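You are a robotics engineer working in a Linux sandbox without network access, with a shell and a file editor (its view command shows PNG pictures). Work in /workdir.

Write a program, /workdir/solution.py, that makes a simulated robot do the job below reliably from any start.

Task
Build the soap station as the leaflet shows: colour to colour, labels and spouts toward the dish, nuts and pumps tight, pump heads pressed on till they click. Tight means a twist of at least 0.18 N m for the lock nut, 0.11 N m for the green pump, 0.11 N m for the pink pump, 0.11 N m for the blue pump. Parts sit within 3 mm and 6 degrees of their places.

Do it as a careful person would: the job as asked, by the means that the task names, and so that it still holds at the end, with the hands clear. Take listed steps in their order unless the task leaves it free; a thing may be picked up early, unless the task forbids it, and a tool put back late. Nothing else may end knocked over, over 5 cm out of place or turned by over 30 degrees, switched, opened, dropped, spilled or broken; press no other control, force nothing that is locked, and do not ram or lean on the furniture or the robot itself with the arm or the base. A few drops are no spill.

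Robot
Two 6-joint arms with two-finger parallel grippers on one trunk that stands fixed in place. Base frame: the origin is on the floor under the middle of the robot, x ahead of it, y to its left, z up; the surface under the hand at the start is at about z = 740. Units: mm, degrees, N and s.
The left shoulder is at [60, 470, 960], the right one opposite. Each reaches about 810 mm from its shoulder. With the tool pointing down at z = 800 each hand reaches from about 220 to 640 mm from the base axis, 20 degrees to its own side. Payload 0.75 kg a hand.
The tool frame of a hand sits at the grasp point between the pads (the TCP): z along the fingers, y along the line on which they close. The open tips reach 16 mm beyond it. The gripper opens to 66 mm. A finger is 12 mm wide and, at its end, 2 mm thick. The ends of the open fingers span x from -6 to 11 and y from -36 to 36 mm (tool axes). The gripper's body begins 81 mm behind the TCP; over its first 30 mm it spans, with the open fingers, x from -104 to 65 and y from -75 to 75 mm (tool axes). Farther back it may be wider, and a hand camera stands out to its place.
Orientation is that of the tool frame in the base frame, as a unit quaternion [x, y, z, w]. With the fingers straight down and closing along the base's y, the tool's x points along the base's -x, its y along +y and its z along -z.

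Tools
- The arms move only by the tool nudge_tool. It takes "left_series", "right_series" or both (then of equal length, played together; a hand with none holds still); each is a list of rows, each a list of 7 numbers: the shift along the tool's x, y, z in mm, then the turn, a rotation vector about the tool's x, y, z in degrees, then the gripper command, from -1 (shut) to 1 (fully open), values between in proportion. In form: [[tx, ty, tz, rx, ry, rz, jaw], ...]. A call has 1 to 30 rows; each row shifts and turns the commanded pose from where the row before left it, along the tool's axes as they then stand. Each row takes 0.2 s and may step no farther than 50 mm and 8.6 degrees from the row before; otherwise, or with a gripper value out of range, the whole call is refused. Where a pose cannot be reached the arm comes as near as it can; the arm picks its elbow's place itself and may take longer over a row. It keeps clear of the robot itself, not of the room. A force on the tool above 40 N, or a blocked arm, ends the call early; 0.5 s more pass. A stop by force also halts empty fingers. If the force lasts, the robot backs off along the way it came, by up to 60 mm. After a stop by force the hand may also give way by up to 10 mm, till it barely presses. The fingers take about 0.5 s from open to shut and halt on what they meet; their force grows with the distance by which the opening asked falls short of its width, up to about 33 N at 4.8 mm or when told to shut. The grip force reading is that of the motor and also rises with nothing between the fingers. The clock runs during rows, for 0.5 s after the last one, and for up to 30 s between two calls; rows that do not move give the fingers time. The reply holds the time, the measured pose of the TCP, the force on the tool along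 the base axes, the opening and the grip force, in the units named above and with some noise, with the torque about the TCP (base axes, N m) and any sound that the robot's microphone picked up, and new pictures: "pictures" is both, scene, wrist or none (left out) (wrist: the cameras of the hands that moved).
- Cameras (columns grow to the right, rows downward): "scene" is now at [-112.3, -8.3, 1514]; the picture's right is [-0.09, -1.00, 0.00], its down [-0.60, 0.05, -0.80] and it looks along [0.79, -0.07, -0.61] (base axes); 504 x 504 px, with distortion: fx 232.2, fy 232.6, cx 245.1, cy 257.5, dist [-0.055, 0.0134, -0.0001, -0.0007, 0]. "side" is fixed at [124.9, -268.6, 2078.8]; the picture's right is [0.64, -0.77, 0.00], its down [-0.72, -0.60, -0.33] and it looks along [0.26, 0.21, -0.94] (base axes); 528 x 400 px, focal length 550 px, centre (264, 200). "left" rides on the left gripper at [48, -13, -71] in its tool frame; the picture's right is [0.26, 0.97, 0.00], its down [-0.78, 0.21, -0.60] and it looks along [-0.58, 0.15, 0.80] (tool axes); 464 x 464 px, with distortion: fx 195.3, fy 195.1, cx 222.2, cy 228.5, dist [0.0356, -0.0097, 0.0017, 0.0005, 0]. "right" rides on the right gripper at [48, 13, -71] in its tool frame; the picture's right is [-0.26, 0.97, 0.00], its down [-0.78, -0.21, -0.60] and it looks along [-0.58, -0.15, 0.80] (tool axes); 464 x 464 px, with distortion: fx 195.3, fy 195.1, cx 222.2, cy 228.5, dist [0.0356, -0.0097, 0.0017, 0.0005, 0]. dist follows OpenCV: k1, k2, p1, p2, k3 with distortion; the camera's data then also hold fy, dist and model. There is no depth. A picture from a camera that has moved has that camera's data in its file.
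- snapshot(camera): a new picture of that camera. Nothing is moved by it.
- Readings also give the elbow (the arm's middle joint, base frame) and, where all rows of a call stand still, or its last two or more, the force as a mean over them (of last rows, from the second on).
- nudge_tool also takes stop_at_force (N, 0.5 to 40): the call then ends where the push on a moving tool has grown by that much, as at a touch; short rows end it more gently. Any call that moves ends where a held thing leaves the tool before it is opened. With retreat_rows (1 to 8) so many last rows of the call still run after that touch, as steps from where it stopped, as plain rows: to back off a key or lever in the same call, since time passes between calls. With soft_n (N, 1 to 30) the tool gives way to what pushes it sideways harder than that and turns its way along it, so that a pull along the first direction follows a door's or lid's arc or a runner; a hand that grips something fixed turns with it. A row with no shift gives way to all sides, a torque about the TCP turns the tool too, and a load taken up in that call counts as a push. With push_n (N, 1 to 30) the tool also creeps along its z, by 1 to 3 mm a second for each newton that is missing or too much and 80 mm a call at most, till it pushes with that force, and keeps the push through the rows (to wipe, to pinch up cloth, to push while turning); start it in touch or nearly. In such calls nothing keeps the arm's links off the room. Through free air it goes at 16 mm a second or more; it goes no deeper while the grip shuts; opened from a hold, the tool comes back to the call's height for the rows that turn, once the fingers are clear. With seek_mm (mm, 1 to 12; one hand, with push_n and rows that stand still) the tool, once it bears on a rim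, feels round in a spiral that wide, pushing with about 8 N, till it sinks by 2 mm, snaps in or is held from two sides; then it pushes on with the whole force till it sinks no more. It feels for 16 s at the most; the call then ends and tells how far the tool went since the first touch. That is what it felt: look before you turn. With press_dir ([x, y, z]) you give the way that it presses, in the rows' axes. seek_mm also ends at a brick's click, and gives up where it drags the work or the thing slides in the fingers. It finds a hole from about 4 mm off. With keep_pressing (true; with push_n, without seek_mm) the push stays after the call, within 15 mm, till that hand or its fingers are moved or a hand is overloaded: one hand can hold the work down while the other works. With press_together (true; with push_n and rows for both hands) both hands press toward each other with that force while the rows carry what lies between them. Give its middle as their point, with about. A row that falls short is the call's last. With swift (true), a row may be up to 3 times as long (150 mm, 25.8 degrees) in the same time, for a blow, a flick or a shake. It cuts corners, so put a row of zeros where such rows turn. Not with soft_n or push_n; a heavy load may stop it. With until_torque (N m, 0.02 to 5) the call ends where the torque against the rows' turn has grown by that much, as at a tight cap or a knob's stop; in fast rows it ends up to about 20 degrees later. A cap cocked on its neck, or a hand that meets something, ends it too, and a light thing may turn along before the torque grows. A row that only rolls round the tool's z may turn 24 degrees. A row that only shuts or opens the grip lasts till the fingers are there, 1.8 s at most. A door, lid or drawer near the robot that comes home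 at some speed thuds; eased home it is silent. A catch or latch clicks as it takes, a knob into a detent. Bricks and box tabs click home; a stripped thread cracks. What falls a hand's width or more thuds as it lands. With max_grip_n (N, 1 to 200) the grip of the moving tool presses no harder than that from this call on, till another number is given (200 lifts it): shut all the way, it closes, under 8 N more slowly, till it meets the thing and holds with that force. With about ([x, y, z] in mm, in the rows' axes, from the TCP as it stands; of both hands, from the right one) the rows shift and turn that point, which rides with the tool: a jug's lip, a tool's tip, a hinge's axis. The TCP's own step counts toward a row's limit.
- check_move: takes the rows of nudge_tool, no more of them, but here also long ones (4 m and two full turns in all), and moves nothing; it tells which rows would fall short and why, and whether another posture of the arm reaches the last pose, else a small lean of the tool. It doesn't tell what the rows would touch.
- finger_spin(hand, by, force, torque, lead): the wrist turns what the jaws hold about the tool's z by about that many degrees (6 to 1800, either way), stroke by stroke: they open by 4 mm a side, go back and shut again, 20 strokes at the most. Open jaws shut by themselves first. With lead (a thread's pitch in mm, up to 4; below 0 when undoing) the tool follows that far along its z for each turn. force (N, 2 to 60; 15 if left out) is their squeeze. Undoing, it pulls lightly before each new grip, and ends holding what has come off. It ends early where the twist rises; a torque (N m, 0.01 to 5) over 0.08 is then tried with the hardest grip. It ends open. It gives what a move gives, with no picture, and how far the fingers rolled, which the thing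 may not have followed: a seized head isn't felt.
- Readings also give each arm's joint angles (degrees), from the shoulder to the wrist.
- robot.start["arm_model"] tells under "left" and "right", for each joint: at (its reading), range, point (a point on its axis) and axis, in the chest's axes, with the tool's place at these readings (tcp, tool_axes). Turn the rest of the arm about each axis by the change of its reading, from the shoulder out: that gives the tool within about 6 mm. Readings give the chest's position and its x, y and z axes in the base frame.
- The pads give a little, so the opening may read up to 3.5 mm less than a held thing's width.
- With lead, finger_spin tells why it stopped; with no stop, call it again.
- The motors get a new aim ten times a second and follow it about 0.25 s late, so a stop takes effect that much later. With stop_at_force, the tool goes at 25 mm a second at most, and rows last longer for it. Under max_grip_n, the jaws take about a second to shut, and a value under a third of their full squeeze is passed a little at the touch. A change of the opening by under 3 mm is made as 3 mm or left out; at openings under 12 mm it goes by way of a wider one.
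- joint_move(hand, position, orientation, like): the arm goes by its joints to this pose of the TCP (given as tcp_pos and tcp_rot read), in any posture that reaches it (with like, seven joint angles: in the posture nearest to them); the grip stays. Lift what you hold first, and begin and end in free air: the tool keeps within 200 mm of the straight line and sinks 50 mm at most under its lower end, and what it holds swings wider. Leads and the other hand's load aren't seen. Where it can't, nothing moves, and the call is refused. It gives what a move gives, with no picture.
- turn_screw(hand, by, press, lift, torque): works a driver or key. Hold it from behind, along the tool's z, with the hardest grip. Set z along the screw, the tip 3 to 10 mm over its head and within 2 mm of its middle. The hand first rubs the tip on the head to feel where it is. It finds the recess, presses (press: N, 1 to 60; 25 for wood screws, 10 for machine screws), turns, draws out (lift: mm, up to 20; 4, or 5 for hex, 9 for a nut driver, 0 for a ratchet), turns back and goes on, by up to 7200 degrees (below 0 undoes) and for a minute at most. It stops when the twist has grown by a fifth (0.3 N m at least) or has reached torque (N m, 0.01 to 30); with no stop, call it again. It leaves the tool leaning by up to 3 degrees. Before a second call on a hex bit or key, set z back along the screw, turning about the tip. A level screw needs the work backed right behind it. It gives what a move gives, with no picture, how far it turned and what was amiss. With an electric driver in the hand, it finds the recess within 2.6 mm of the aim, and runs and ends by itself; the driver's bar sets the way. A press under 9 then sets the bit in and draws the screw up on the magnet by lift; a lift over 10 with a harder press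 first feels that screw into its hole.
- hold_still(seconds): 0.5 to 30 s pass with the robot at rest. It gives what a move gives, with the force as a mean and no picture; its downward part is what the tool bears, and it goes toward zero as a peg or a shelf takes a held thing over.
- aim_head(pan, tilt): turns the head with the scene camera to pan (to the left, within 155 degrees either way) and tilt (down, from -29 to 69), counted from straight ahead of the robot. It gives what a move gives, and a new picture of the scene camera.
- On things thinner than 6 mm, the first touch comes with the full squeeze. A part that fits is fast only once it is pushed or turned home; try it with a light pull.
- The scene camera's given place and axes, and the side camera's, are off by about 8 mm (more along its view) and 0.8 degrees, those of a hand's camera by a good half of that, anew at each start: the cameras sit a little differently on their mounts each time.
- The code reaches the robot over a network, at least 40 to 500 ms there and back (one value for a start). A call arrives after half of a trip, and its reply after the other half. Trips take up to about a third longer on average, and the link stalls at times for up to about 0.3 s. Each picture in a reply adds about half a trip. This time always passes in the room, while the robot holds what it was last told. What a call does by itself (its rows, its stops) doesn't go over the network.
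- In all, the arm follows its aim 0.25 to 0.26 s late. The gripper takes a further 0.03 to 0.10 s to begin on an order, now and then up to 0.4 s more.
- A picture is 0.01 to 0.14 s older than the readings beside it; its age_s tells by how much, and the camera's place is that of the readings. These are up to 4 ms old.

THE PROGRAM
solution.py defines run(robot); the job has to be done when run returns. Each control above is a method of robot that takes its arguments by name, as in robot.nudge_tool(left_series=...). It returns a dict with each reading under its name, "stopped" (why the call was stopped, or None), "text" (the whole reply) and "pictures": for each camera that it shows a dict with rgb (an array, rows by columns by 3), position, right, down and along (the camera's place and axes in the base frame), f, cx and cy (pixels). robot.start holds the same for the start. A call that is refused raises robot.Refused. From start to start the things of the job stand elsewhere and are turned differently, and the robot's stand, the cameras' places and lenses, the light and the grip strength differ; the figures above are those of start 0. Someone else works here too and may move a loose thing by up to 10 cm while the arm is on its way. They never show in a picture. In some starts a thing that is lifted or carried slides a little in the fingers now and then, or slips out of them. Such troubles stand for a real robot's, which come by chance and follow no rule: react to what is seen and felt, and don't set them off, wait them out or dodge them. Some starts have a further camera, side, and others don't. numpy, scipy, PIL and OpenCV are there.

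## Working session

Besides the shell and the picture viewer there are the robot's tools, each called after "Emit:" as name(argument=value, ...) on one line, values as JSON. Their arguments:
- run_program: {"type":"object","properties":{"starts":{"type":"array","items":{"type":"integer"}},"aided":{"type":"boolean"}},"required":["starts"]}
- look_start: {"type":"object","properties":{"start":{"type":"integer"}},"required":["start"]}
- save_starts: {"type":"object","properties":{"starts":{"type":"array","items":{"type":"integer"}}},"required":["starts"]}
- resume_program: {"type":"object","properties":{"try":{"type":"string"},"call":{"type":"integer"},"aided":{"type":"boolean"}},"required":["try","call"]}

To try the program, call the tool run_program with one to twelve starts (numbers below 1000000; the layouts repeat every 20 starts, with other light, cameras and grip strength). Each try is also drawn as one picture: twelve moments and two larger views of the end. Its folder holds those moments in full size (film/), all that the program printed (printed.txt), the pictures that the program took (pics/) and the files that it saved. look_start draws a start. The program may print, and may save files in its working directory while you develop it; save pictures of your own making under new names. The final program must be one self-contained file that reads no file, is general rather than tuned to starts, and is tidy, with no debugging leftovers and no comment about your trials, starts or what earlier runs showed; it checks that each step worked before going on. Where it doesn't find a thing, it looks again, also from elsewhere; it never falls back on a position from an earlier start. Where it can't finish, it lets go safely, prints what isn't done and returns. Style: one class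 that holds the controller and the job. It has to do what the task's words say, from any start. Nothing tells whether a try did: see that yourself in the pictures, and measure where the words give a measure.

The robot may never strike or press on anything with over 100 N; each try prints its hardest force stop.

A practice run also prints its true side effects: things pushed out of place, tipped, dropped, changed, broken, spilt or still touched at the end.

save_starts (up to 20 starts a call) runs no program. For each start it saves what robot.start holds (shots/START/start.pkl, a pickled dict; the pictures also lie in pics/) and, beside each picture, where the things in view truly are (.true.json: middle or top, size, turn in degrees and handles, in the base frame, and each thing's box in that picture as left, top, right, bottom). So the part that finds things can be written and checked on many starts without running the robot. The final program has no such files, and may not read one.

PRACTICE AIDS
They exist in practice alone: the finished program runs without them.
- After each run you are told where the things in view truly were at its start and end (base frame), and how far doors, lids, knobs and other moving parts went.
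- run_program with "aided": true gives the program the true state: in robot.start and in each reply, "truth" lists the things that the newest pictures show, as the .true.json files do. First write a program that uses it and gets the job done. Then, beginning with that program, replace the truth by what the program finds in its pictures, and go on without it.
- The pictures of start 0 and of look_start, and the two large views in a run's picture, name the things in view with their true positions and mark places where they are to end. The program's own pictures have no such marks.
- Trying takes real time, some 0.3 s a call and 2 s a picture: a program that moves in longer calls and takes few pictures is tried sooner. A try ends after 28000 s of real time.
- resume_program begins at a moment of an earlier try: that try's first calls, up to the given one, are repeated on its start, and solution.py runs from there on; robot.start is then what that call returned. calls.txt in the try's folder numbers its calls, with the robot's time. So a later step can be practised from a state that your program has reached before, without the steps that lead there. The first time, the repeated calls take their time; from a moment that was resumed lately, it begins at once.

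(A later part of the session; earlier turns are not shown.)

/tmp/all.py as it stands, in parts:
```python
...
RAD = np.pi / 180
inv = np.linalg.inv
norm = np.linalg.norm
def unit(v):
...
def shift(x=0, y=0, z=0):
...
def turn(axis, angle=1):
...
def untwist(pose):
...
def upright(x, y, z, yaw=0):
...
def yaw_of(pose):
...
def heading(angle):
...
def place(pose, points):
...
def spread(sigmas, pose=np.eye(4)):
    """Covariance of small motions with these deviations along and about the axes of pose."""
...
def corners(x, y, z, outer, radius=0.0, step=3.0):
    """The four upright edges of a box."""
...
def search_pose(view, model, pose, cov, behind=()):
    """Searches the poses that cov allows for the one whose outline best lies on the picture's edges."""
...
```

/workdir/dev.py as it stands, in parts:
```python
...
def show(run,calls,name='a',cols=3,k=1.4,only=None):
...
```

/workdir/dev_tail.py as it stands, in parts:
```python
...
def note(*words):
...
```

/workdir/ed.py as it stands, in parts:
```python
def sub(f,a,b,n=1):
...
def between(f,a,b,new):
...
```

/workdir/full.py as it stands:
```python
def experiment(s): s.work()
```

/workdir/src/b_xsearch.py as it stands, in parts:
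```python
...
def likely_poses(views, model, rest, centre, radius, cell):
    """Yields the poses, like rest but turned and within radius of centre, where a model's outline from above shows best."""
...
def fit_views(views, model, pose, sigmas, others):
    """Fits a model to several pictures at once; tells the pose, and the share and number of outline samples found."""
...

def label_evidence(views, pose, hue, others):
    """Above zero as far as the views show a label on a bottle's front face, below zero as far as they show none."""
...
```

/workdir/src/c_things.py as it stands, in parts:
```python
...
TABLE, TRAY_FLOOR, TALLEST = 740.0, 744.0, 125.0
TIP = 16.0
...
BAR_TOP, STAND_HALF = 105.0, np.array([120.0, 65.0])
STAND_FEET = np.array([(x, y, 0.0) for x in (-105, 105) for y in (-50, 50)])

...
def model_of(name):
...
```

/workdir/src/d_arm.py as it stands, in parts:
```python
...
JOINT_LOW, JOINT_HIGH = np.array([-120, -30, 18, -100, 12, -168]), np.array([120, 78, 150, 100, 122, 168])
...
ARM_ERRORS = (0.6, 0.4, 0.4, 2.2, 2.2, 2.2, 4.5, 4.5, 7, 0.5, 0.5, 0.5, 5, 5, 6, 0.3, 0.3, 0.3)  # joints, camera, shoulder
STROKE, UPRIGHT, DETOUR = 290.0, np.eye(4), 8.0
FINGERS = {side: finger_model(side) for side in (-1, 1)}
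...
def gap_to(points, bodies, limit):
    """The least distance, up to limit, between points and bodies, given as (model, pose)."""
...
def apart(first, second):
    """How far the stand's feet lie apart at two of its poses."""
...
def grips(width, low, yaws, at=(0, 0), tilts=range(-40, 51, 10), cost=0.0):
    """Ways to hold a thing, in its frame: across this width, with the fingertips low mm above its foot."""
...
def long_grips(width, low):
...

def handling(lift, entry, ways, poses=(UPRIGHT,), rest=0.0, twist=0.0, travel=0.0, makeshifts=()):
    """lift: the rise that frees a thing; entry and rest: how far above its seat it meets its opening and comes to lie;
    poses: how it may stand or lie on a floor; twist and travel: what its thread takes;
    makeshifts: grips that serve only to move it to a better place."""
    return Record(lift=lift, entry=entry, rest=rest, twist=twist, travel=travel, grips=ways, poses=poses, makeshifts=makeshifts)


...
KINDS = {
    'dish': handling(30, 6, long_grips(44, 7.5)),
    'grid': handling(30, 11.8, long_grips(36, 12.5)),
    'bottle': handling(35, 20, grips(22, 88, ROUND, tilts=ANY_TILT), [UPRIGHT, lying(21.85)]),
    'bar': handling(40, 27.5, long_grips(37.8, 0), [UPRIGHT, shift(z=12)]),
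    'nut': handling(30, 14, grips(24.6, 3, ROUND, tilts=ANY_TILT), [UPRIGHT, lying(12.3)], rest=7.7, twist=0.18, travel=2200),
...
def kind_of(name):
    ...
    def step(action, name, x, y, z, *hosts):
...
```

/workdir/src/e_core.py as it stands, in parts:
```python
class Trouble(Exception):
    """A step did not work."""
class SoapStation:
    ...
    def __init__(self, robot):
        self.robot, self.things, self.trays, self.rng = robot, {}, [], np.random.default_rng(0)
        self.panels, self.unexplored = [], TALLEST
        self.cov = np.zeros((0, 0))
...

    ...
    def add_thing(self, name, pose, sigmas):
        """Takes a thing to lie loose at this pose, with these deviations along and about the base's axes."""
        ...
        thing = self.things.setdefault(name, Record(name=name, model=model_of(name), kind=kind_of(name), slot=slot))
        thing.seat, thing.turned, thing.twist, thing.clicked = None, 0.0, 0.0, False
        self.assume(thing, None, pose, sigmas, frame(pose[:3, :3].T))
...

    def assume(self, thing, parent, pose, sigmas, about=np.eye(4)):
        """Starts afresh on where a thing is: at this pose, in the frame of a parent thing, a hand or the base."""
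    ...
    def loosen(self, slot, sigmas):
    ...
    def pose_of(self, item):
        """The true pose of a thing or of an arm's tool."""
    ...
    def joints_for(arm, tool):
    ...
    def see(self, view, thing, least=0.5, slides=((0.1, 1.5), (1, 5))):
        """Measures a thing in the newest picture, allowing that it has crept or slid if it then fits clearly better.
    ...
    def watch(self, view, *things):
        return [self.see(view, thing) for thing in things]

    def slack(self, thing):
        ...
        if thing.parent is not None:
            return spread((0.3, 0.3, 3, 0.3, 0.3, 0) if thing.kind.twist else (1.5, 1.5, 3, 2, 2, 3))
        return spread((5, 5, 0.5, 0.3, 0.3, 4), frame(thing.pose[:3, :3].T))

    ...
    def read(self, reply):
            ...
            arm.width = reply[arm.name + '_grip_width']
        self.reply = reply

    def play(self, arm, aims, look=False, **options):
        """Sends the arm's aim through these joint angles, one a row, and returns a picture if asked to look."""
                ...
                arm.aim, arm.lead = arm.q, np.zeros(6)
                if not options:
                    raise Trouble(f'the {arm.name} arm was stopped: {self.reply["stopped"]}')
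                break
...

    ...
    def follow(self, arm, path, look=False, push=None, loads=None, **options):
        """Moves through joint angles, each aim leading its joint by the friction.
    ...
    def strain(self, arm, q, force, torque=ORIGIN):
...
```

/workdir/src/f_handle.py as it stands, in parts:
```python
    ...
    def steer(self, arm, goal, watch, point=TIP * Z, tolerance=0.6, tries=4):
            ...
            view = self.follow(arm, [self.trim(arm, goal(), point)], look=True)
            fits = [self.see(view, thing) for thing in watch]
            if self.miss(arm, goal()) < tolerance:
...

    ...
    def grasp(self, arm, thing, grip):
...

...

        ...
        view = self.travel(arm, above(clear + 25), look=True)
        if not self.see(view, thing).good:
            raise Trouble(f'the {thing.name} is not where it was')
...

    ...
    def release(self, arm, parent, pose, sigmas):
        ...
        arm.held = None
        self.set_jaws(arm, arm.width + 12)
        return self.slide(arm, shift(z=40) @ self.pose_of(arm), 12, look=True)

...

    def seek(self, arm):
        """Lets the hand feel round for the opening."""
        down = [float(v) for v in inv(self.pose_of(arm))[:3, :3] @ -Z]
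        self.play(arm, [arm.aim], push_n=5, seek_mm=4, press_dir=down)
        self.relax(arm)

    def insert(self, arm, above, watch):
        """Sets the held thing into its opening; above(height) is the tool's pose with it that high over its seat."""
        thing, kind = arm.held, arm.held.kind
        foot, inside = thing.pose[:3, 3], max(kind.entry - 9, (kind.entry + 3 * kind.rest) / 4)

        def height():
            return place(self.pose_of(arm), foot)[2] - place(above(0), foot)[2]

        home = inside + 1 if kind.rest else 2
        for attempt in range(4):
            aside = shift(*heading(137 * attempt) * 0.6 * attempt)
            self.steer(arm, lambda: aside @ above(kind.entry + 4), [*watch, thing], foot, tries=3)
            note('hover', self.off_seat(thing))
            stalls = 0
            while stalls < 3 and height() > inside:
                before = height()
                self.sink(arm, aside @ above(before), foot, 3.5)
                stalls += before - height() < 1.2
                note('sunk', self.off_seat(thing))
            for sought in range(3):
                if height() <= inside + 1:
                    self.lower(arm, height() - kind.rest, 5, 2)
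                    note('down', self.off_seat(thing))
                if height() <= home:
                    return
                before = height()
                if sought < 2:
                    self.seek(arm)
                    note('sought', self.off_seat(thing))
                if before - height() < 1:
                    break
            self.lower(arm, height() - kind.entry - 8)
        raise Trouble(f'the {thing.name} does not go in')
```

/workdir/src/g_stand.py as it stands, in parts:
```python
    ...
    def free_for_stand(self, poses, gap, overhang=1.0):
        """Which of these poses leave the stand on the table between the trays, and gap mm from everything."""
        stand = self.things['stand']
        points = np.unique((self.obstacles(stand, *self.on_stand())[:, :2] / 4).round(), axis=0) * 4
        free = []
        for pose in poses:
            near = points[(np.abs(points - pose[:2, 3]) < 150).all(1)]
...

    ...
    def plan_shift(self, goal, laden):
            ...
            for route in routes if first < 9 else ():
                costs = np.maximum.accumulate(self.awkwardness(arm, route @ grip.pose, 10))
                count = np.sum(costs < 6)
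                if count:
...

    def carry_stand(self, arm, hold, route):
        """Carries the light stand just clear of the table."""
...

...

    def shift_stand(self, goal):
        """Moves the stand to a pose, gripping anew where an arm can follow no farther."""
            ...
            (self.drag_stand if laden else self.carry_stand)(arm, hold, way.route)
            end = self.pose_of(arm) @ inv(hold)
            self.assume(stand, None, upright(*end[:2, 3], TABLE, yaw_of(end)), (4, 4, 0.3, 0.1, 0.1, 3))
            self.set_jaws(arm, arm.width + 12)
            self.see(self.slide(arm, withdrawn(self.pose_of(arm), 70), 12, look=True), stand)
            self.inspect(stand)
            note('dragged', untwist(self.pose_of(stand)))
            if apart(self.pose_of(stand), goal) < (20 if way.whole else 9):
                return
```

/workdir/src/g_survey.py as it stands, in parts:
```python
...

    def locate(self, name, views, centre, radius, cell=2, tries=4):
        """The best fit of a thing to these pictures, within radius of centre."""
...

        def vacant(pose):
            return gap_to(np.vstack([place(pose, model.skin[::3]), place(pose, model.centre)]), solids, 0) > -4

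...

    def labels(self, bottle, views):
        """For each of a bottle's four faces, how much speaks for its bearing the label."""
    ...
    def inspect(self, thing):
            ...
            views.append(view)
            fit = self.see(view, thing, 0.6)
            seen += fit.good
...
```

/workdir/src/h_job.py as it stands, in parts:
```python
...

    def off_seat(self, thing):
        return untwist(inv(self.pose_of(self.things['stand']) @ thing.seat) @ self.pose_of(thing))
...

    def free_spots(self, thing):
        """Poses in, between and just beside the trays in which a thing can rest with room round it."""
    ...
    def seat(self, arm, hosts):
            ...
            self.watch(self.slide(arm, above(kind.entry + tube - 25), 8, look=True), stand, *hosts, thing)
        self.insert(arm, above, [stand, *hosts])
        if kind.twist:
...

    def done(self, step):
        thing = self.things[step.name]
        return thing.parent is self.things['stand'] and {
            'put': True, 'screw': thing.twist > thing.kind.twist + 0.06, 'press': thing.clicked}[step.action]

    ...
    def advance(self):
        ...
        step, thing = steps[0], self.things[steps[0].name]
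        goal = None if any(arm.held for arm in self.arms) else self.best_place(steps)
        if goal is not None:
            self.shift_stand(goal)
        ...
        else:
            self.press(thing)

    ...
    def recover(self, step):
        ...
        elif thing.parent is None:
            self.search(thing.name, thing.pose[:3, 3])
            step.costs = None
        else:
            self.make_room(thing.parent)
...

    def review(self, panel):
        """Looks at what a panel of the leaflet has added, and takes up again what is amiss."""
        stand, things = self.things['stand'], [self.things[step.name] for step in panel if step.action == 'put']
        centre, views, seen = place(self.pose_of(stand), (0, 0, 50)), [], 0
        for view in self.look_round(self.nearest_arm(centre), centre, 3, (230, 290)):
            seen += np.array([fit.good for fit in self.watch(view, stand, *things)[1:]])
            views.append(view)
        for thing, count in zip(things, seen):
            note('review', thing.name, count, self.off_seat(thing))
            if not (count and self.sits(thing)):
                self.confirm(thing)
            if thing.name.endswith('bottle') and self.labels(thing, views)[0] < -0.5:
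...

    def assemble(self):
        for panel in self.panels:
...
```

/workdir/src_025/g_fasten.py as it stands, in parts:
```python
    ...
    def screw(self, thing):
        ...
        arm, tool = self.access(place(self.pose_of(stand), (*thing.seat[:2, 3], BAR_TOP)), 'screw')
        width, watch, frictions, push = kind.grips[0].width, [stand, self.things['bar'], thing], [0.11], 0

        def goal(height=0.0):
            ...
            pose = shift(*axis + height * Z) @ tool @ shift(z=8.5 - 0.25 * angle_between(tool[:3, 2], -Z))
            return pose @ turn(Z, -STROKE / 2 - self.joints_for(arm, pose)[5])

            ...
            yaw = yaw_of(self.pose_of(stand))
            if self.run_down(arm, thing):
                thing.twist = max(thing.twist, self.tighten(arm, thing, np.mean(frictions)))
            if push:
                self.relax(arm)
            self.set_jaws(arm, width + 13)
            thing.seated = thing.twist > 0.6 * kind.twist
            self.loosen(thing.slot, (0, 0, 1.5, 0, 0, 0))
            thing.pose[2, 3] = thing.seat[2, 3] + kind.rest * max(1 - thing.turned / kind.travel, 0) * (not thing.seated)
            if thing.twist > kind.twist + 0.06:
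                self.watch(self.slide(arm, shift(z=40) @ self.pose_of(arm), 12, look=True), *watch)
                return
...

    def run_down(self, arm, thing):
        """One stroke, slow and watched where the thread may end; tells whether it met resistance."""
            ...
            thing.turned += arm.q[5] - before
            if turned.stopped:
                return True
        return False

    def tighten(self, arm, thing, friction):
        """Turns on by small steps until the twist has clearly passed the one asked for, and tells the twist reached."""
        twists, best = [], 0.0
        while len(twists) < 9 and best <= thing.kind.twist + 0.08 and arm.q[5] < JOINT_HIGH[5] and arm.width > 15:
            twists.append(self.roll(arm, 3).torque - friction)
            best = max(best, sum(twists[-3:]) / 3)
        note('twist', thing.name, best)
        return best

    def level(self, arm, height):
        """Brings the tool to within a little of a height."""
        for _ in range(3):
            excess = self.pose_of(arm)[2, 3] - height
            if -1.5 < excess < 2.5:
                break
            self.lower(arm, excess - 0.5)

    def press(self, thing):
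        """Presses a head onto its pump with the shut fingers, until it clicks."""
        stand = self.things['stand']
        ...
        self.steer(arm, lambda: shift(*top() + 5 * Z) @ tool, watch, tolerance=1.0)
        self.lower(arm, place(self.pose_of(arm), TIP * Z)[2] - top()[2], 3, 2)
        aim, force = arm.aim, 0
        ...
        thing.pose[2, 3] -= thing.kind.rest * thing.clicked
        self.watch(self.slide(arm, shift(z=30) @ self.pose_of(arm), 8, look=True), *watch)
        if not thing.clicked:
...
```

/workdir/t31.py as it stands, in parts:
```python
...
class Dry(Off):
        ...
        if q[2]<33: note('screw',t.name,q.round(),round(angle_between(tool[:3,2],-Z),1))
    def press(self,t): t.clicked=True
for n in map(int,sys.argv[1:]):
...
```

```bash
cd /workdir && cp -r src src_026 && cat ed.py && cat > e1.py <<'E'
from ed import *
C,H,F,S,V,J,D='src/e_core.py','src/f_handle.py','src/g_fasten.py','src/g_stand.py','src/g_survey.py','src/h_job.py','src/d_arm.py'
# ---- core
sub(C,"self.panels, self.unexplored = [], TALLEST","self.panels, self.unexplored, self.clicks = [], TALLEST, 0")
sub(C,"""        self.reply = reply

    def play(self, arm, aims, look=False, **options):""","""        self.clicks += any(word in reply.get('heard', '') for word in ('snap', 'click'))
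        self.reply = reply

    def play(self, arm, aims, look=False, may_stop=False, **options):""")
sub(C,"                if not options:\n","                if not may_stop:\n")
sub(C,"thing.seat, thing.turned, thing.twist, thing.clicked = None, 0.0, 0.0, False","thing.seat, thing.turned, thing.twist, thing.clicked, thing.least = None, 0.0, 0.0, False, 0.48")
sub(C,"""            return spread((0.3, 0.3, 3, 0.3, 0.3, 0) if thing.kind.twist else (1.5, 1.5, 3, 2, 2, 3))""","""            return spread(thing.kind.play)""")
# ---- kinds
sub(D,"def handling(lift, entry, ways, poses=(UPRIGHT,), rest=0.0, twist=0.0, travel=0.0, makeshifts=()):","def handling(lift, entry, ways, poses=(UPRIGHT,), rest=0.0, twist=0.0, travel=0.0, makeshifts=(), plain=0.52):")
sub(D,'''    makeshifts: grips that serve only to move it to a better place."""
    return Record(lift=lift, entry=entry, rest=rest, twist=twist, travel=travel, grips=ways, poses=poses, makeshifts=makeshifts)''',
'''    makeshifts: grips that serve only to move it to a better place; plain: the share of its outline that must show."""
    play = (0.4, 0.4, 2.5, 0.3, 0.3, 0) if twist else (0.8, 0.8, 2.5, 1.5, 1.5, 2) if rest else (1.2, 1.2, 0.4, 0.3, 0.3, 1.5)
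    return Record(lift=lift, entry=entry, rest=rest, twist=twist, travel=travel, grips=ways, poses=poses,
                  makeshifts=makeshifts, plain=plain, play=play)''')
sub(D,"handling(30, 6, long_grips(44, 7.5))","handling(30, 6, long_grips(44, 7.5), plain=0.68)")
# ---- handling
sub(H,"if not self.see(view, thing).good:","if not self.see(view, thing, thing.least).good:")
sub(H,"fits = [self.see(view, thing) for thing in watch]","fits = self.watch(view, *watch)")
sub(C,"return [self.see(view, thing) for thing in things]","return [self.see(view, thing, thing.least) for thing in things]")
between(H,"    def seek(self, arm):","        raise Trouble(f'the {thing.name} does not go in')",'''    def seek(self, arm):
        """Lets the hand feel round for the opening."""
        down = [float(v) for v in inv(self.pose_of(arm))[:3, :3] @ -Z]
        self.play(arm, [arm.aim], may_stop=True, push_n=5, seek_mm=4, press_dir=down)
        arm.aim = arm.q
        self.relax(arm)

    def insert(self, arm, above, watch):
        """Sets the held thing into its opening; above(height) is the tool's pose with it that high over its seat."""
        thing, kind = arm.held, arm.held.kind
        foot, inside = thing.pose[:3, 3], max(kind.entry - 9, (kind.entry + 3 * kind.rest) / 4)
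        home = inside + 1 if kind.rest else min(kind.entry / 5, 2.5)

        def offset():
            return place(self.pose_of(arm), foot) - place(above(0), foot)

        for attempt in range(4):
            aside = shift(*heading(137 * attempt) * 0.6 * attempt)
            self.steer(arm, lambda: aside @ above(kind.entry + 5), [*watch, thing], foot, tries=3)
            note('hover', self.off_seat(thing))
            stalls = 0
            while stalls < 3 and offset()[2] > inside:
                before = offset()[2]
                self.sink(arm, aside @ above(before), foot, 3.5)
                stalls += before - offset()[2] < 1.2
                note('sunk', self.off_seat(thing))
            for sought in range(3):
                leeway = 1.5 * (sought > 0) * (not kind.rest)
                if offset()[2] <= inside + 1 + leeway:
                    self.slide(arm, shift(*offset()[:2]) @ above(min(kind.rest, offset()[2])), 5, push=-2 * Z)
                    note('down', self.off_seat(thing))
                if offset()[2] <= home + leeway:
                    return
                if sought == 2 or sought and before - offset()[2] < 1:
                    break
                before = offset()[2]
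                self.seek(arm)
                note('sought', self.off_seat(thing))
            self.lower(arm, offset()[2] - kind.entry - 8)
''')
# ---- screwing
sub(F,"        width, watch, frictions, push = kind.grips[0].width, [stand, self.things['bar'], thing], [0.11], 0\n",
"        width, watch, frictions = kind.grips[0].width, [stand, self.things['bar'], thing], [0.11]\n        push, met = 0, thing.turned > 0.8 * kind.travel\n")
sub(F,"return pose @ turn(Z, -STROKE / 2 - self.joints_for(arm, pose)[5])","return pose @ turn(Z, -STROKE / 2 - self.joints_for(arm, pose)[5]) @ shift(x=-1)")
sub(F,"""            if self.run_down(arm, thing):
                thing.twist = max(thing.twist, self.tighten(arm, thing, np.mean(frictions)))
""","""            if met:
                self.tighten(arm, thing, np.mean(frictions))
            if thing.twist < 0.5 * kind.twist and arm.width > 15:
                met = self.run_down(arm, thing, np.mean(frictions))
                if met:
                    self.tighten(arm, thing, np.mean(frictions))
""")
between(F,"            thing.seated = thing.twist","                self.watch(self.slide(arm, shift(z=40)","""            self.loosen(thing.slot, (0, 0, 1.5, 0, 0, 0))
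            thing.pose[2, 3] = thing.seat[2, 3] + kind.rest * max(1 - thing.turned / kind.travel, 0) * (thing.twist < 0.5 * kind.twist)
            if self.tight(thing):
""")
sub(F,"def run_down(self, arm, thing):","def run_down(self, arm, thing, friction):")
sub(F,"            if turned.stopped:\n                return True","            if turned.stopped or turned.torque > friction + 0.12:\n                return True")
between(F,"    def tighten(self, arm, thing, friction):","    def level(self",'''    def tighten(self, arm, thing, friction):
        """Turns on by small steps while the twist rises, until it has clearly passed the one asked for."""
        twists = []
        while len(twists) < 12 and thing.twist <= thing.kind.twist + 0.04 and arm.q[5] < JOINT_HIGH[5] and arm.width > 15:
            twists.append(self.roll(arm, 2.5).torque - friction)
            surely = max(sum(twists[-count:]) / count - 2 * TORQUE_NOISE / np.sqrt(count) for count in (1, 2, 3))
            thing.twist = max(thing.twist, surely if surely > 0.06 else 0)
            if len(twists) >= 5 and surely < 0.02:
                break
        note('twist', thing.name, thing.twist)

    @staticmethod
    def tight(thing):
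        return thing.twist > thing.kind.twist + 0.02

''')
sub(D,"STROKE, UPRIGHT, DETOUR = 290.0, np.eye(4), 8.0","STROKE, TORQUE_NOISE, UPRIGHT, DETOUR = 290.0, 0.035, np.eye(4), 8.0")
sub(J,"'screw': thing.twist > thing.kind.twist + 0.06,","'screw': self.tight(thing),")
sub(F,"    def press(self, thing):",'''    def bear_down(self, arm, thing, clicks):
        """Pushes down ever harder until more than so many clicks have been heard."""
        aim = arm.aim
        for force in range(4, 33, 4):
            if self.clicks > clicks or self.reply['stopped']:
                break
            self.play(arm, [aim + self.strain(arm, arm.q, -share * Z) for share in (force - 2, force)], may_stop=True)
            note('press', force, place(inv(self.pose_of(self.things['stand'])), place(self.pose_of(arm), TIP * Z)), self.reply[arm.name + '_force'])
        self.relax(arm)
        thing.clicked = self.clicks > clicks

    def press(self, thing):''')
between(F,"        self.lower(arm, place(self.pose_of(arm), TIP * Z)[2] - top()[2], 3, 2)","        self.watch(self.slide(arm, shift(z=30)",'''        clicks = self.clicks
        self.lower(arm, place(self.pose_of(arm), TIP * Z)[2] - top()[2], 3, 2)
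        self.bear_down(arm, thing, clicks)
        rise = place(self.pose_of(arm), TIP * Z)[2] - place(self.pose_of(stand) @ thing.seat, thing.model.corners)[:, 2].max()
        thing.clicked |= again and rise < 0.5 * thing.kind.rest
        if thing.clicked:
            thing.pose[2, 3] = thing.seat[2, 3]
''')
sub(F,'''    def press(self, thing):
        """Presses a head onto its pump with the shut fingers, until it clicks."""''','''    def press(self, thing, again):
        """Presses a head onto its pump with the shut fingers, until it clicks or, if pressed again, is found to be home."""''')
sub(J,"            self.press(thing)","            self.press(thing, step.tries > 3)")
# ---- stand
between(S,"    def carry_stand(self","    def shift_stand(self",'''    def haul(self, arm, hold, poses, weight, friction):
        """Moves the gripped stand through these poses, bearing its weight or pulling against its friction (N)."""
        loads = []
        for before, after in zip([self.pose_of(arm) @ inv(hold), *poses], poses):
            feet = place(after, STAND_FEET)
            forces = (friction * unit((feet - place(before, STAND_FEET)) * (1, 1, 0)) + weight * Z) / 4
            loads.append((forces.sum(0), np.cross(feet - (after @ hold)[:3, 3], forces).sum(0)))
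        self.follow(arm, self.joints_for(arm, poses @ hold), loads=loads, may_stop=True)
        note('hauled', weight, friction, untwist(inv(poses[-1]) @ self.pose_of(arm) @ inv(hold)), arm.width, self.reply[arm.name + '_force'])
        return not self.reply['stopped']

    def carry_stand(self, arm, hold, route):
        """Carries the light stand just clear of the table."""
        start = self.pose_of(self.things['stand'])
        for weight in (5, 8, 11):
            going = self.haul(arm, hold, np.array([shift(z=z) @ start for z in (2, 4, 6, 8)]), weight, 0)
            if not going or (self.pose_of(arm) @ inv(hold))[2, 3] > TABLE + 3:
                break
        if going and self.haul(arm, hold, shift(z=8) @ route, weight, 0):
            self.haul(arm, hold, np.array([shift(z=z) @ route[-1] for z in (6, 4, 2, 0)]), weight, 0)

    def drag_stand(self, arm, hold, route):
        """Slides the laden stand over the table."""
        going = self.haul(arm, hold, np.repeat(route, 2, 0), 1, 4)
        for friction in (4.5, 5.5, 6.5):
            if going and apart(self.pose_of(arm) @ inv(hold), route[-1]) > 7:
                going = self.haul(arm, hold, route[[-1, -1]], 1, friction)

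''')
sub(S,"""            end = self.pose_of(arm) @ inv(hold)
            self.assume(stand, None, upright(*end[:2, 3], TABLE, yaw_of(end)), (4, 4, 0.3, 0.1, 0.1, 3))
""","""            end = self.pose_of(arm) @ inv(hold)
            end = upright(*end[:2, 3], TABLE, yaw_of(end))
            self.assume(stand, None, end, (4, 4, 0.3, 0.1, 0.1, 3))
            if arm.width > 5:
                self.slide(arm, end @ hold, 3, push=-3 * Z, may_stop=True)
                self.relax(arm)
""")
sub(S,"            self.set_jaws(arm, arm.width + 12)\n","            self.set_jaws(arm, arm.width + 12 * (arm.width > 5))\n")
sub(S,"                costs = np.maximum.accumulate(self.awkwardness(arm, route @ grip.pose, 10))\n",
"""                stretch = np.maximum(55 - self.joints_for(arm, route @ grip.pose)[:, 2], 0) / 12
                costs = np.maximum.accumulate(self.awkwardness(arm, route @ grip.pose, 10) + stretch)
""")
sub(S,"count = np.sum(costs < 6)","count = np.sum(costs < 7.5)")
# ---- survey
between(V,"    def locate(self","    def labels(self",'''    def locate(self, name, views, centre, radius, cell=2, tries=4, raised=0):
        """The best fit of a thing to these pictures, within radius of centre and lying so much above the floor."""
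        model, kind, fits = model_of(name), kind_of(name), []
        floor = (TRAY_FLOOR if kind else TABLE) + raised
        others = self.bodies(self.things.get(name), *(arm.held for arm in self.arms))
        solids = [body for body in others if kind and all(body[0] is not tray.model for tray in self.trays)]

        def vacant(pose, depth=4):
            return gap_to(np.vstack([place(pose, model.skin[::3]), place(pose, model.centre)]), solids, 0) > -depth

        def attempt(seed, rest):
            fit = fit_views(views, model, seed, (1.5 * cell, 1.5 * cell, 2, 0.5, 0.5, 4), others)
            rise = fit.pose[2, 3] - rest[2, 3] - floor
            if vacant(fit.pose):
                fits.append(Record(**vars(fit), rest=rest, score=fit.share * min(fit.count * cell / 120, 1) - 0.004 * abs(rise)))

        for rest in kind.poses if kind else [np.eye(4)]:
            seeds = likely_poses(views, model, shift(z=floor) @ rest, centre, radius, cell)
            for seed in itertools.islice(filter(vacant, seeds), tries):
                attempt(seed, rest)
        if not fits:
            return Record(share=0.0, count=0)
        best = max(fits, key=lambda fit: fit.score)
        for along in (-9, -4.5, 4.5, 9) if model.size > 60 else ():
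            attempt(best.pose @ shift(along), best.rest)
        best = max(fits, key=lambda fit: fit.score)
        note('locate', name, 'share %.2f n %d' % (best.share, best.count), untwist(best.pose), raised)
        leaning = fit_freely(views, model, best.pose, others) if kind else best
        if leaning.share > best.share + 0.07 and vacant(leaning.pose):
            best = leaning
        if raised or best is leaning and kind:
            return Record(pose=best.pose, share=best.share, count=best.count, sigmas=(2, 2, 2, 2, 2, 2))
        flat = upright(*best.pose[:2, 3], self.floor_at(best.pose[:3, 3]) if kind else TABLE, yaw_of(best.pose @ inv(best.rest)))
        return Record(pose=flat @ best.rest, share=best.share, count=best.count, sigmas=(2.5, 2.5, 0.5, 0.3, 0.3, 2))

    def search(self, name, centre, views=()):
        """Finds a thing in these pictures, else in new ones, taken round centre and then ever farther from it."""
        kind, stand = kind_of(name), self.things['stand'].pose[:3, 3]
        cell, least = (2, kind.plain) if kind else (3, 0.55)
        spots = [centre] * (1 + bool(views)) + [centre + 190 * heading(angle) for angle in (90, -90, 180, 0, 135, -135, 45, -45)]
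        for spot in spots:
            spot = np.r_[spot[:2], TABLE + 25]
            views = self.posed(views or list(self.look_round(self.nearest_arm(spot), spot, 5, (270, 330))))
            fits = [self.locate(name, views, spot, 170, cell)] if views else []
            if fits and kind and name in self.things and fits[0].share < least + 0.15 and norm(spot - stand) < 220:
                fits += [self.locate(name, views, stand, 130, raised=raised) for raised in STAND_LEVELS]
            fit = max((fit for fit in fits if fit.count > 60), key=lambda fit: fit.share, default=None)
            if fit and fit.share > least:
                thing = self.add_thing(name, fit.pose, fit.sigmas)
                if name.endswith('bottle'):
                    self.find_label(thing, views)
                return thing
            views = ()
        raise Trouble(f'the {name} is not to be found')

''')
sub(V,"        def vacant(pose, depth=4):","        def vacant(pose):")
sub(V,"solids, 0) > -depth","solids, 0) > -4")
sub('src/c_things.py',"STAND_FEET = ","STAND_LEVELS = (8, 14, 21, 28)  # heights over a tray's floor at which a fallen thing may lie on the stand\nSTAND_FEET = ")
sub(V,"fit = self.see(view, thing, 0.6)","fit = self.see(view, thing, 0.5 if thing.kind else 0.6)")
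sub('src/b_xsearch.py',"def label_evidence(",'''def fit_freely(views, model, pose, others):
    """The best fit to several pictures near a pose, however the thing leans."""
    seeds = [pose]
    for view in views[-4:]:
        camera, doubt = inv(view.pose), spread((5, 5, 4, 4, 4, 4))
        seeds.append(view.pose @ search_pose(view, model, camera @ pose, doubt, [(other, camera @ at) for other, at in others]))
    return max((fit_views(views, model, seed, (2.5, 2.5, 3, 5, 5, 3), others) for seed in seeds), key=lambda fit: fit.share)


def label_evidence(''')
# ---- job
between(J,"    def off_seat(self","    def free_spots(",'''    def off_seat(self, thing, pose=None):
        return untwist(inv(self.pose_of(self.things['stand']) @ thing.seat) @ (self.pose_of(thing) if pose is None else pose))

    def sits(self, thing, pose):
        """Whether a thing at this pose lies in its place on the stand, or ready to be screwed or pressed down there."""
        off, kind = self.off_seat(thing, pose), thing.kind
        turned = abs(off[5]) if thing.model.period else 0
        rise = off[2] - kind.rest - 1.5 if kind.rest else off[2] + abs(off[4]) * RAD * thing.model.corners[:, 0].max()
        return norm(off[:2]) < (4 if kind.rest else 2.8) and rise < 3.2 and norm(off[3:5]) < 6 and turned < 5

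''')
between(J,"        self.insert(arm, above, [stand, *hosts])","    def done(self",'''        clicks = self.clicks
        self.insert(arm, above, [stand, *hosts])
        if kind is KINDS['head']:
            self.bear_down(arm, thing, clicks)
        pose = inv(self.pose_of(stand)) @ above(0 if thing.clicked else kind.rest) @ thing.pose
        self.watch(self.release(arm, stand, pose, kind.play), stand, thing)
        note('left', self.off_seat(thing))

    def view_stand(self, count, *things):
        """Pictures of the stand and of these things on it, each with the stand's pose in it."""
        stand, views = self.things['stand'], []
        centre = place(self.pose_of(stand), 50 * Z)
        for view in self.look_round(self.nearest_arm(centre), centre, count, (230, 290)):
            fit = self.watch(view, stand, *things)[0]
            if fit.good:
                views.append(Record(**vars(view), stand=fit.pose))
        if len(views) < 2:
            raise Trouble('the stand is not where it was')
        return views

    def confirm(self, thing, views=()):
        """Compares a thing's place on the stand with other poses; if it clearly lies elsewhere, it counts as loose."""
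        for again in (False, True):
            views = [*views, *self.view_stand(5)] if again or not views else views
            for view in views:
                view.pose = self.pose_of(self.things['stand']) @ inv(view.stand)
            home = fit_views(views, thing.model, self.pose_of(thing), thing.kind.play, self.bodies(thing))
            rival = fit_freely(views, thing.model, home.pose, self.bodies(thing))
            best = rival if rival.share > home.share + 0.09 else home
            note('confirm', thing.name, 'share %.2f' % home.share, self.off_seat(thing, home.pose), 'share %.2f' % rival.share, self.off_seat(thing, rival.pose))
            if best.share > 0.45 and self.sits(thing, best.pose) or thing.twist or thing.clicked:
                return
        if best.share > thing.kind.plain:
            self.add_thing(thing.name, best.pose, (1, 1, 1, 1, 1, 2))
        else:
            self.search(thing.name, self.add_thing(thing.name, best.pose, np.ones(6)).pose[:3, 3], views)

''')
sub(J,"""        goal = None if any(arm.held for arm in self.arms) else self.best_place(steps)
""","""        stand = self.things['stand']
        astray = thing.parent is None and gap_to(place(thing.pose, thing.model.skin), [(stand.model, stand.pose)], 3) < 3
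        goal = None if astray or any(arm.held for arm in self.arms) else self.best_place(steps)
""")
sub(J,"""            self.search(thing.name, thing.pose[:3, 3])
            step.costs = None
""","""            was, step.costs = thing.pose[:3, 3], None
            if norm(self.search(thing.name, was).pose[:3, 3] - was) < 5:
                thing.least = 0.36
""")
between(J,"    def review(self","    def assemble(self",'''    def review(self, panel):
        """Looks at what a panel of the leaflet has added, and takes up again what is amiss."""
        things = [self.things[step.name] for step in panel if step.action == 'put']
        views = self.view_stand(3, *things)
        for thing in things:
            self.confirm(thing, views)
            if thing.name.endswith('bottle') and thing.parent and self.labels(thing, views)[0] < -0.5:
                if self.labels(thing, views + self.view_stand(5)).argmax():
                    self.find_label(self.add_thing(thing.name, self.pose_of(thing), np.ones(6)), views)

''')
E
python e1.py && python build.py full.py && grep -n "until_torque\|max_grip" src/*.py
```

```text
def sub(f,a,b,n=1):
    s=open('/workdir/src/'+f).read(); assert s.count(a)>=1,(f,a); open('/workdir/src/'+f,'w').write(s.replace(a,b) if n==0 else s.replace(a,b,n))
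def between(f,a,b,new):
    s=open('/workdir/src/'+f).read(); i=s.index(a); j=s.index(b,i+1) if b else len(s); open('/workdir/src/'+f,'w').write(s[:i]+new+s[j:])Traceback (most recent call last):
  File "/workdir/e1.py", line 4, in <module>
    sub(C,"self.panels, self.unexplored = [], TALLEST","self.panels, self.unexplored, self.clicks = [], TALLEST, 0")
    ~~~^^^^^^^^^^^^^^^^^^^^^^^^^^^^^^^^^^^^^^^^^^^^^^^^^^^^^^^^^^^^^^^^^^^^^^^^^^^^^^^^^^^^^^^^^^^^^^^^^^^^^^^^^^^^^
  File "/workdir/ed.py", line 2, in sub
    s=open('/workdir/src/'+f).read(); assert s.count(a)>=1,(f,a); open('/workdir/src/'+f,'w').write(s.replace(a,b) if n==0 else s.replace(a,b,n))
      ~~~~^^^^^^^^^^^^^^^^^^^
FileNotFoundError: [Errno 2] No such file or directory: '/workdir/src/src/e_core.py'
```

```bash
cd /workdir && sed -i "s#'src/#'#g" e1.py && python e1.py && python build.py full.py && grep -n "until_torque\|max_grip\|may_stop" src/*.py | cut -c1-170
```

```text
2178 lines
src/e_core.py:175:    def play(self, arm, aims, look=False, may_stop=False, **options):
src/e_core.py:191:                if not may_stop:
src/f_handle.py:151:        self.play(arm, [arm.aim], may_stop=True, push_n=5, seek_mm=4, press_dir=down)
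src/g_fasten.py:85:                turned = self.roll(arm, min(free, left), 24, until_torque=0.07)
src/g_fasten.py:87:                turned = self.roll(arm, min(75, left), 10, look=True, until_torque=0.07)
src/g_fasten.py:124:            self.play(arm, [aim + self.strain(arm, arm.q, -share * Z) for share in (force - 2, force)], may_stop=True)
src/g_stand.py:130:        self.follow(arm, self.joints_for(arm, poses @ hold), loads=loads, may_stop=True)
src/g_stand.py:166:                self.slide(arm, end @ hold, 3, push=-3 * Z, may_stop=True)
```

```bash
cd /workdir && sed -i 's/play = (0.4, 0.4, 2.5, 0.3, 0.3, 0) if/play = (0.4, 0.4, 2.5, 0.3, 0.3, 0.5) if/' src/d_arm.py && sed -i 's/self.press(thing, step.tries > 3)/self.press(thing, step.tries > 2)/' src/h_job.py && sed -i 's/def press(self,t): /def press(self,t,a): /' t31.py && ls -la /tmp/states.pkl && (python t31.py 101 102 103 106 108 > /tmp/o1 2>&1 & python t31.py 110 111 113 116 119 > /tmp/o2 2>&1; wait; cat /tmp/o1 /tmp/o2 | sed 's/  */ /g' | cut -c1-150)
```

```text
-rw-r--r-- 1 agent agent 2950064 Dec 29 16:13 /tmp/states.pkl
101 cpu 38 left 0
 drag dish [357. 51. 90.] l10/59:32 
 relay blue pump 3.285437950418573 left 70 [513.19 373.46 759. -50.13 79.51 50.13] tool q [100. -39. 52. -15.] [ 86. -31. 47. -38.] [ 83. -25. 59. -48
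 lift [60.62 35. 0. ] 14.73005968429668 
 plan blue pump 1.9774923364002872 left -40 tool q [ 57. -37. 87. 135.] [ 93. -46. 57. -68.] [ 86. -40. 69. -82.]
 lift [0. 0. 0.] 16.0 
102 cpu 30 left 0
 drag grid [409. 82. 90.] l10/59:29 
 plan grid 4.973358439245786 right 40 tool q [104. -79. 31. 122.] [ 42. 42. 44. -68.] [ 42. 40. 46. -66.]
 plan nut 2 5.468608919867496 right 50 tool q [ 58. 66. 52. -110.] [40. -9. 24. 11.] [38. -7. 29. 10.]
 relay blue pump 2.6153192719979907 left -90 [547.03 381.52 759. -67.46 70.43 67.46] tool q [ 68. -1. 56. -62.] [70. -1. 54. 82.] [66. -1. 68. 82.]
 lift [0. 0. 0.] 15.999999999999844 
 plan blue pump 2.1332346918077247 left -50 tool q [ 69. -45. 64. 123.] [96. 62. 57. 56.] [90. 55. 66. 72.]
 lift [0. 0. 0.] 16.0 
103 cpu 41 left 0
 drag dish [550. -36. 0.] l40/11:13 
 drag green bottle [495. 18. 90.] l30/11:36 
 relay green bottle 2.9475958792946173 left 20 [ 593.62 509.9 740. -0. -0. -115.2 ] tool q [ 46. 21. 64. -62.] [78. 3. 39. 0.] [76. 3. 45. 0.]
 plan nut 2 4.600771058609826 right 50 tool q [ 53. -65. 42. 97.] [ 34. -40. 41. 56.] [ 32. -37. 44. 52.]
 screw green pump [46. 64. 32. 1. 81. -1.] 4.5 
 drag LADEN pink pump [495. 81. 90.] l20/43:8 
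 relay green head 2.8323884515815987 left 0 [607.14 406.94 744. 0. 0. 21.64] tool q [ 81. 3. 49. 120.] [49. 3. 65. 93.] [49. 3. 69. 93.]
106 cpu 43 left 0
 drag dish [450. 63. 0.] l10/59:33 
 plan grid 4.271350101341861 right 30 tool q [ 88. -46. 35. 88.] [ 34. -30. 62. 70.] [ 34. -29. 65. 68.]
 drag green bottle [412. 117. 90.] l10/59:35 
 relay nut 2 2.95542229393741 right 20 [495.42 -46.54 744. 0. 0. -10.83] tool q [39. 2. 51. -8.] [53. -6. 44. 13.] [53. -6. 48. 12.]
 plan blue pump 2.5898107403270325 left -50 tool q [ 71. 52. 64. -101.] [101. -60. 58. -54.] [ 95. -52. 67. -71.]
 lift [0. 0. 0.] 16.0 
108 cpu 34 left 0
 drag dish [543. 16. 0.] l30/11:50 l30/11:2 
 plan grid 4.912748223914721 right 40 tool q [ 85. -65. 28. 106.] [ 39. -38. 50. 80.] [ 39. -36. 52. 78.]
 drag green bottle [488. 124. 90.] l30/11:42 
 plan bar 8.289000080809743 right -40 tool q [ 93. -80. 21. -65.] [ 31. 38. 53. 128.] [ 27. 35. 59. 132.]
 relay nut 2 7.181844843571663 right 30 [ 469.72 -117.31 744. 0. 0. 115.15] tool q [47. -6. 36. 25.] [ 48. 35. 73. -107.] [ 48. 34. 76. -105.]
 plan nut 2 6.167629597652514 left 50 tool q [ 38. 49. 24. -64.] [ 95. 61. 57. -121.] [ 94. 58. 59. -116.]
 screw nut 1 [-49. 65. 30. -2. 76. 2.] 6.0 
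110 cpu 26 left 0
 plan nut 1 4.6109380886217455 left 20 tool q [ 32. -13. 54. 31.] [ 90. -25. 63. 118.] [ 87. -24. 68. 116.]
 plan pink head 4.032722229532138 left -10 tool q [137. 19. 24. 52.] [ 79. 8. 62. 107.] [ 76. 7. 67. 108.]
111 cpu 54 left 0
 drag dish [550. 14. 0.] l-40/11:23 l30/11:14 
 plan grid 5.041031619900011 right 40 tool q [ 80. -63. 31. 100.] [ 37. -42. 50. 76.] [ 37. -40. 53. 73.]
 drag green bottle [495. 77. 90.] l30/11:37 
 plan bar 4.743039136561968 right -40 tool q [ 93. -84. 20. -69.] [ 47. 38. 48. 115.] [ 44. 35. 53. 120.]
 stuck nut 2 
 drag LADEN nut 2 [495. 122. 90.] l10/43:6 
 relay nut 2 11.008331975476423 right 30 [ 478.34 -124.01 744. -0. -0. -110.86] tool q [ 38. 24. 47. -50.] [ 47. -31. 73. 115.] [ 47. -31. 76. 113.]
 plan nut 2 9.181021462709861 left 50 tool q [ 40. 18. 15. -19.] [ 84. -53. 70. 123.] [ 83. -52. 73. 118.]
 screw nut 1 [-49. 68. 25. 1. 82. 0.] 6.0 
 relay green pump 6.07928124262613 left 90 [535.15 571.63 755. -54.75 77.4 54.75] tool q [ 47. 1. 68. -40.] [ 68. 1. 57. -55.] [ 63. 1. 71. -55.]
 lift [60.62 35. 0. ] 15.099982349791834 
 plan green pump 2.201070250575752 left 50 tool q [ 49. -34. 86. -26.] [ 65. 59. 63. -105.] [ 58. 53. 71. -92.]
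 lift [0. 0. 0.] 16.0 
 plan green head 4.432968362776995 left -10 tool q [ 89. -12. 43. -101.] [ 36. 11. 84. 100.] [ 30. 11. 90. 101.]
113 cpu 24 left 0
 drag dish [365. -14. -90.] r10/59:54 
116 cpu 28 left 0
 drag dish [361. 126. -90.] l10/59:28 
 plan bar 4.15067197422528 right -40 tool q [112. -89. 31. -48.] [ 49. 38. 42. 116.] [ 47. 35. 47. 121.]
 relay blue pump 2.5445367630161573 left -90 [499.06 422.49 759. -67.46 70.43 67.46] tool q [ 89. 3. 46. -59.] [86. 4. 47. 83.] [82. 3. 63. 83.]
 lift [0. 0. 0.] 16.0 
 plan blue pump 2.0716501920556523 left 50 tool q [ 81. -40. 64. -51.] [ 75. 61. 64. -117.] [ 69. 56. 73. -103.]
 lift [0. 0. 0.] 16.0 
119 cpu 40 left 0
 drag dish [349. 52. 90.] l20/59:27 
 relay green pump 6.071055576915842 left 60 [488.58 342.62 759. -33.23 85.48 33.23] tool q [ 52. 4. 100. 49.] [ 82. -46. 62. -3.] [ 81. -42. 71. -14.]
 lift [35. 0. 0.] 15.65 
 plan green pump 1.885329479548181 left 50 tool q [ 53. -25. 90. -40.] [ 59. 54. 77. -115.] [ 52. 52. 86. -104.]
 lift [0. 0. 0.] 16.0 
```

```bash
cd /workdir && python build.py full.py
```

```text
2178 lines
```

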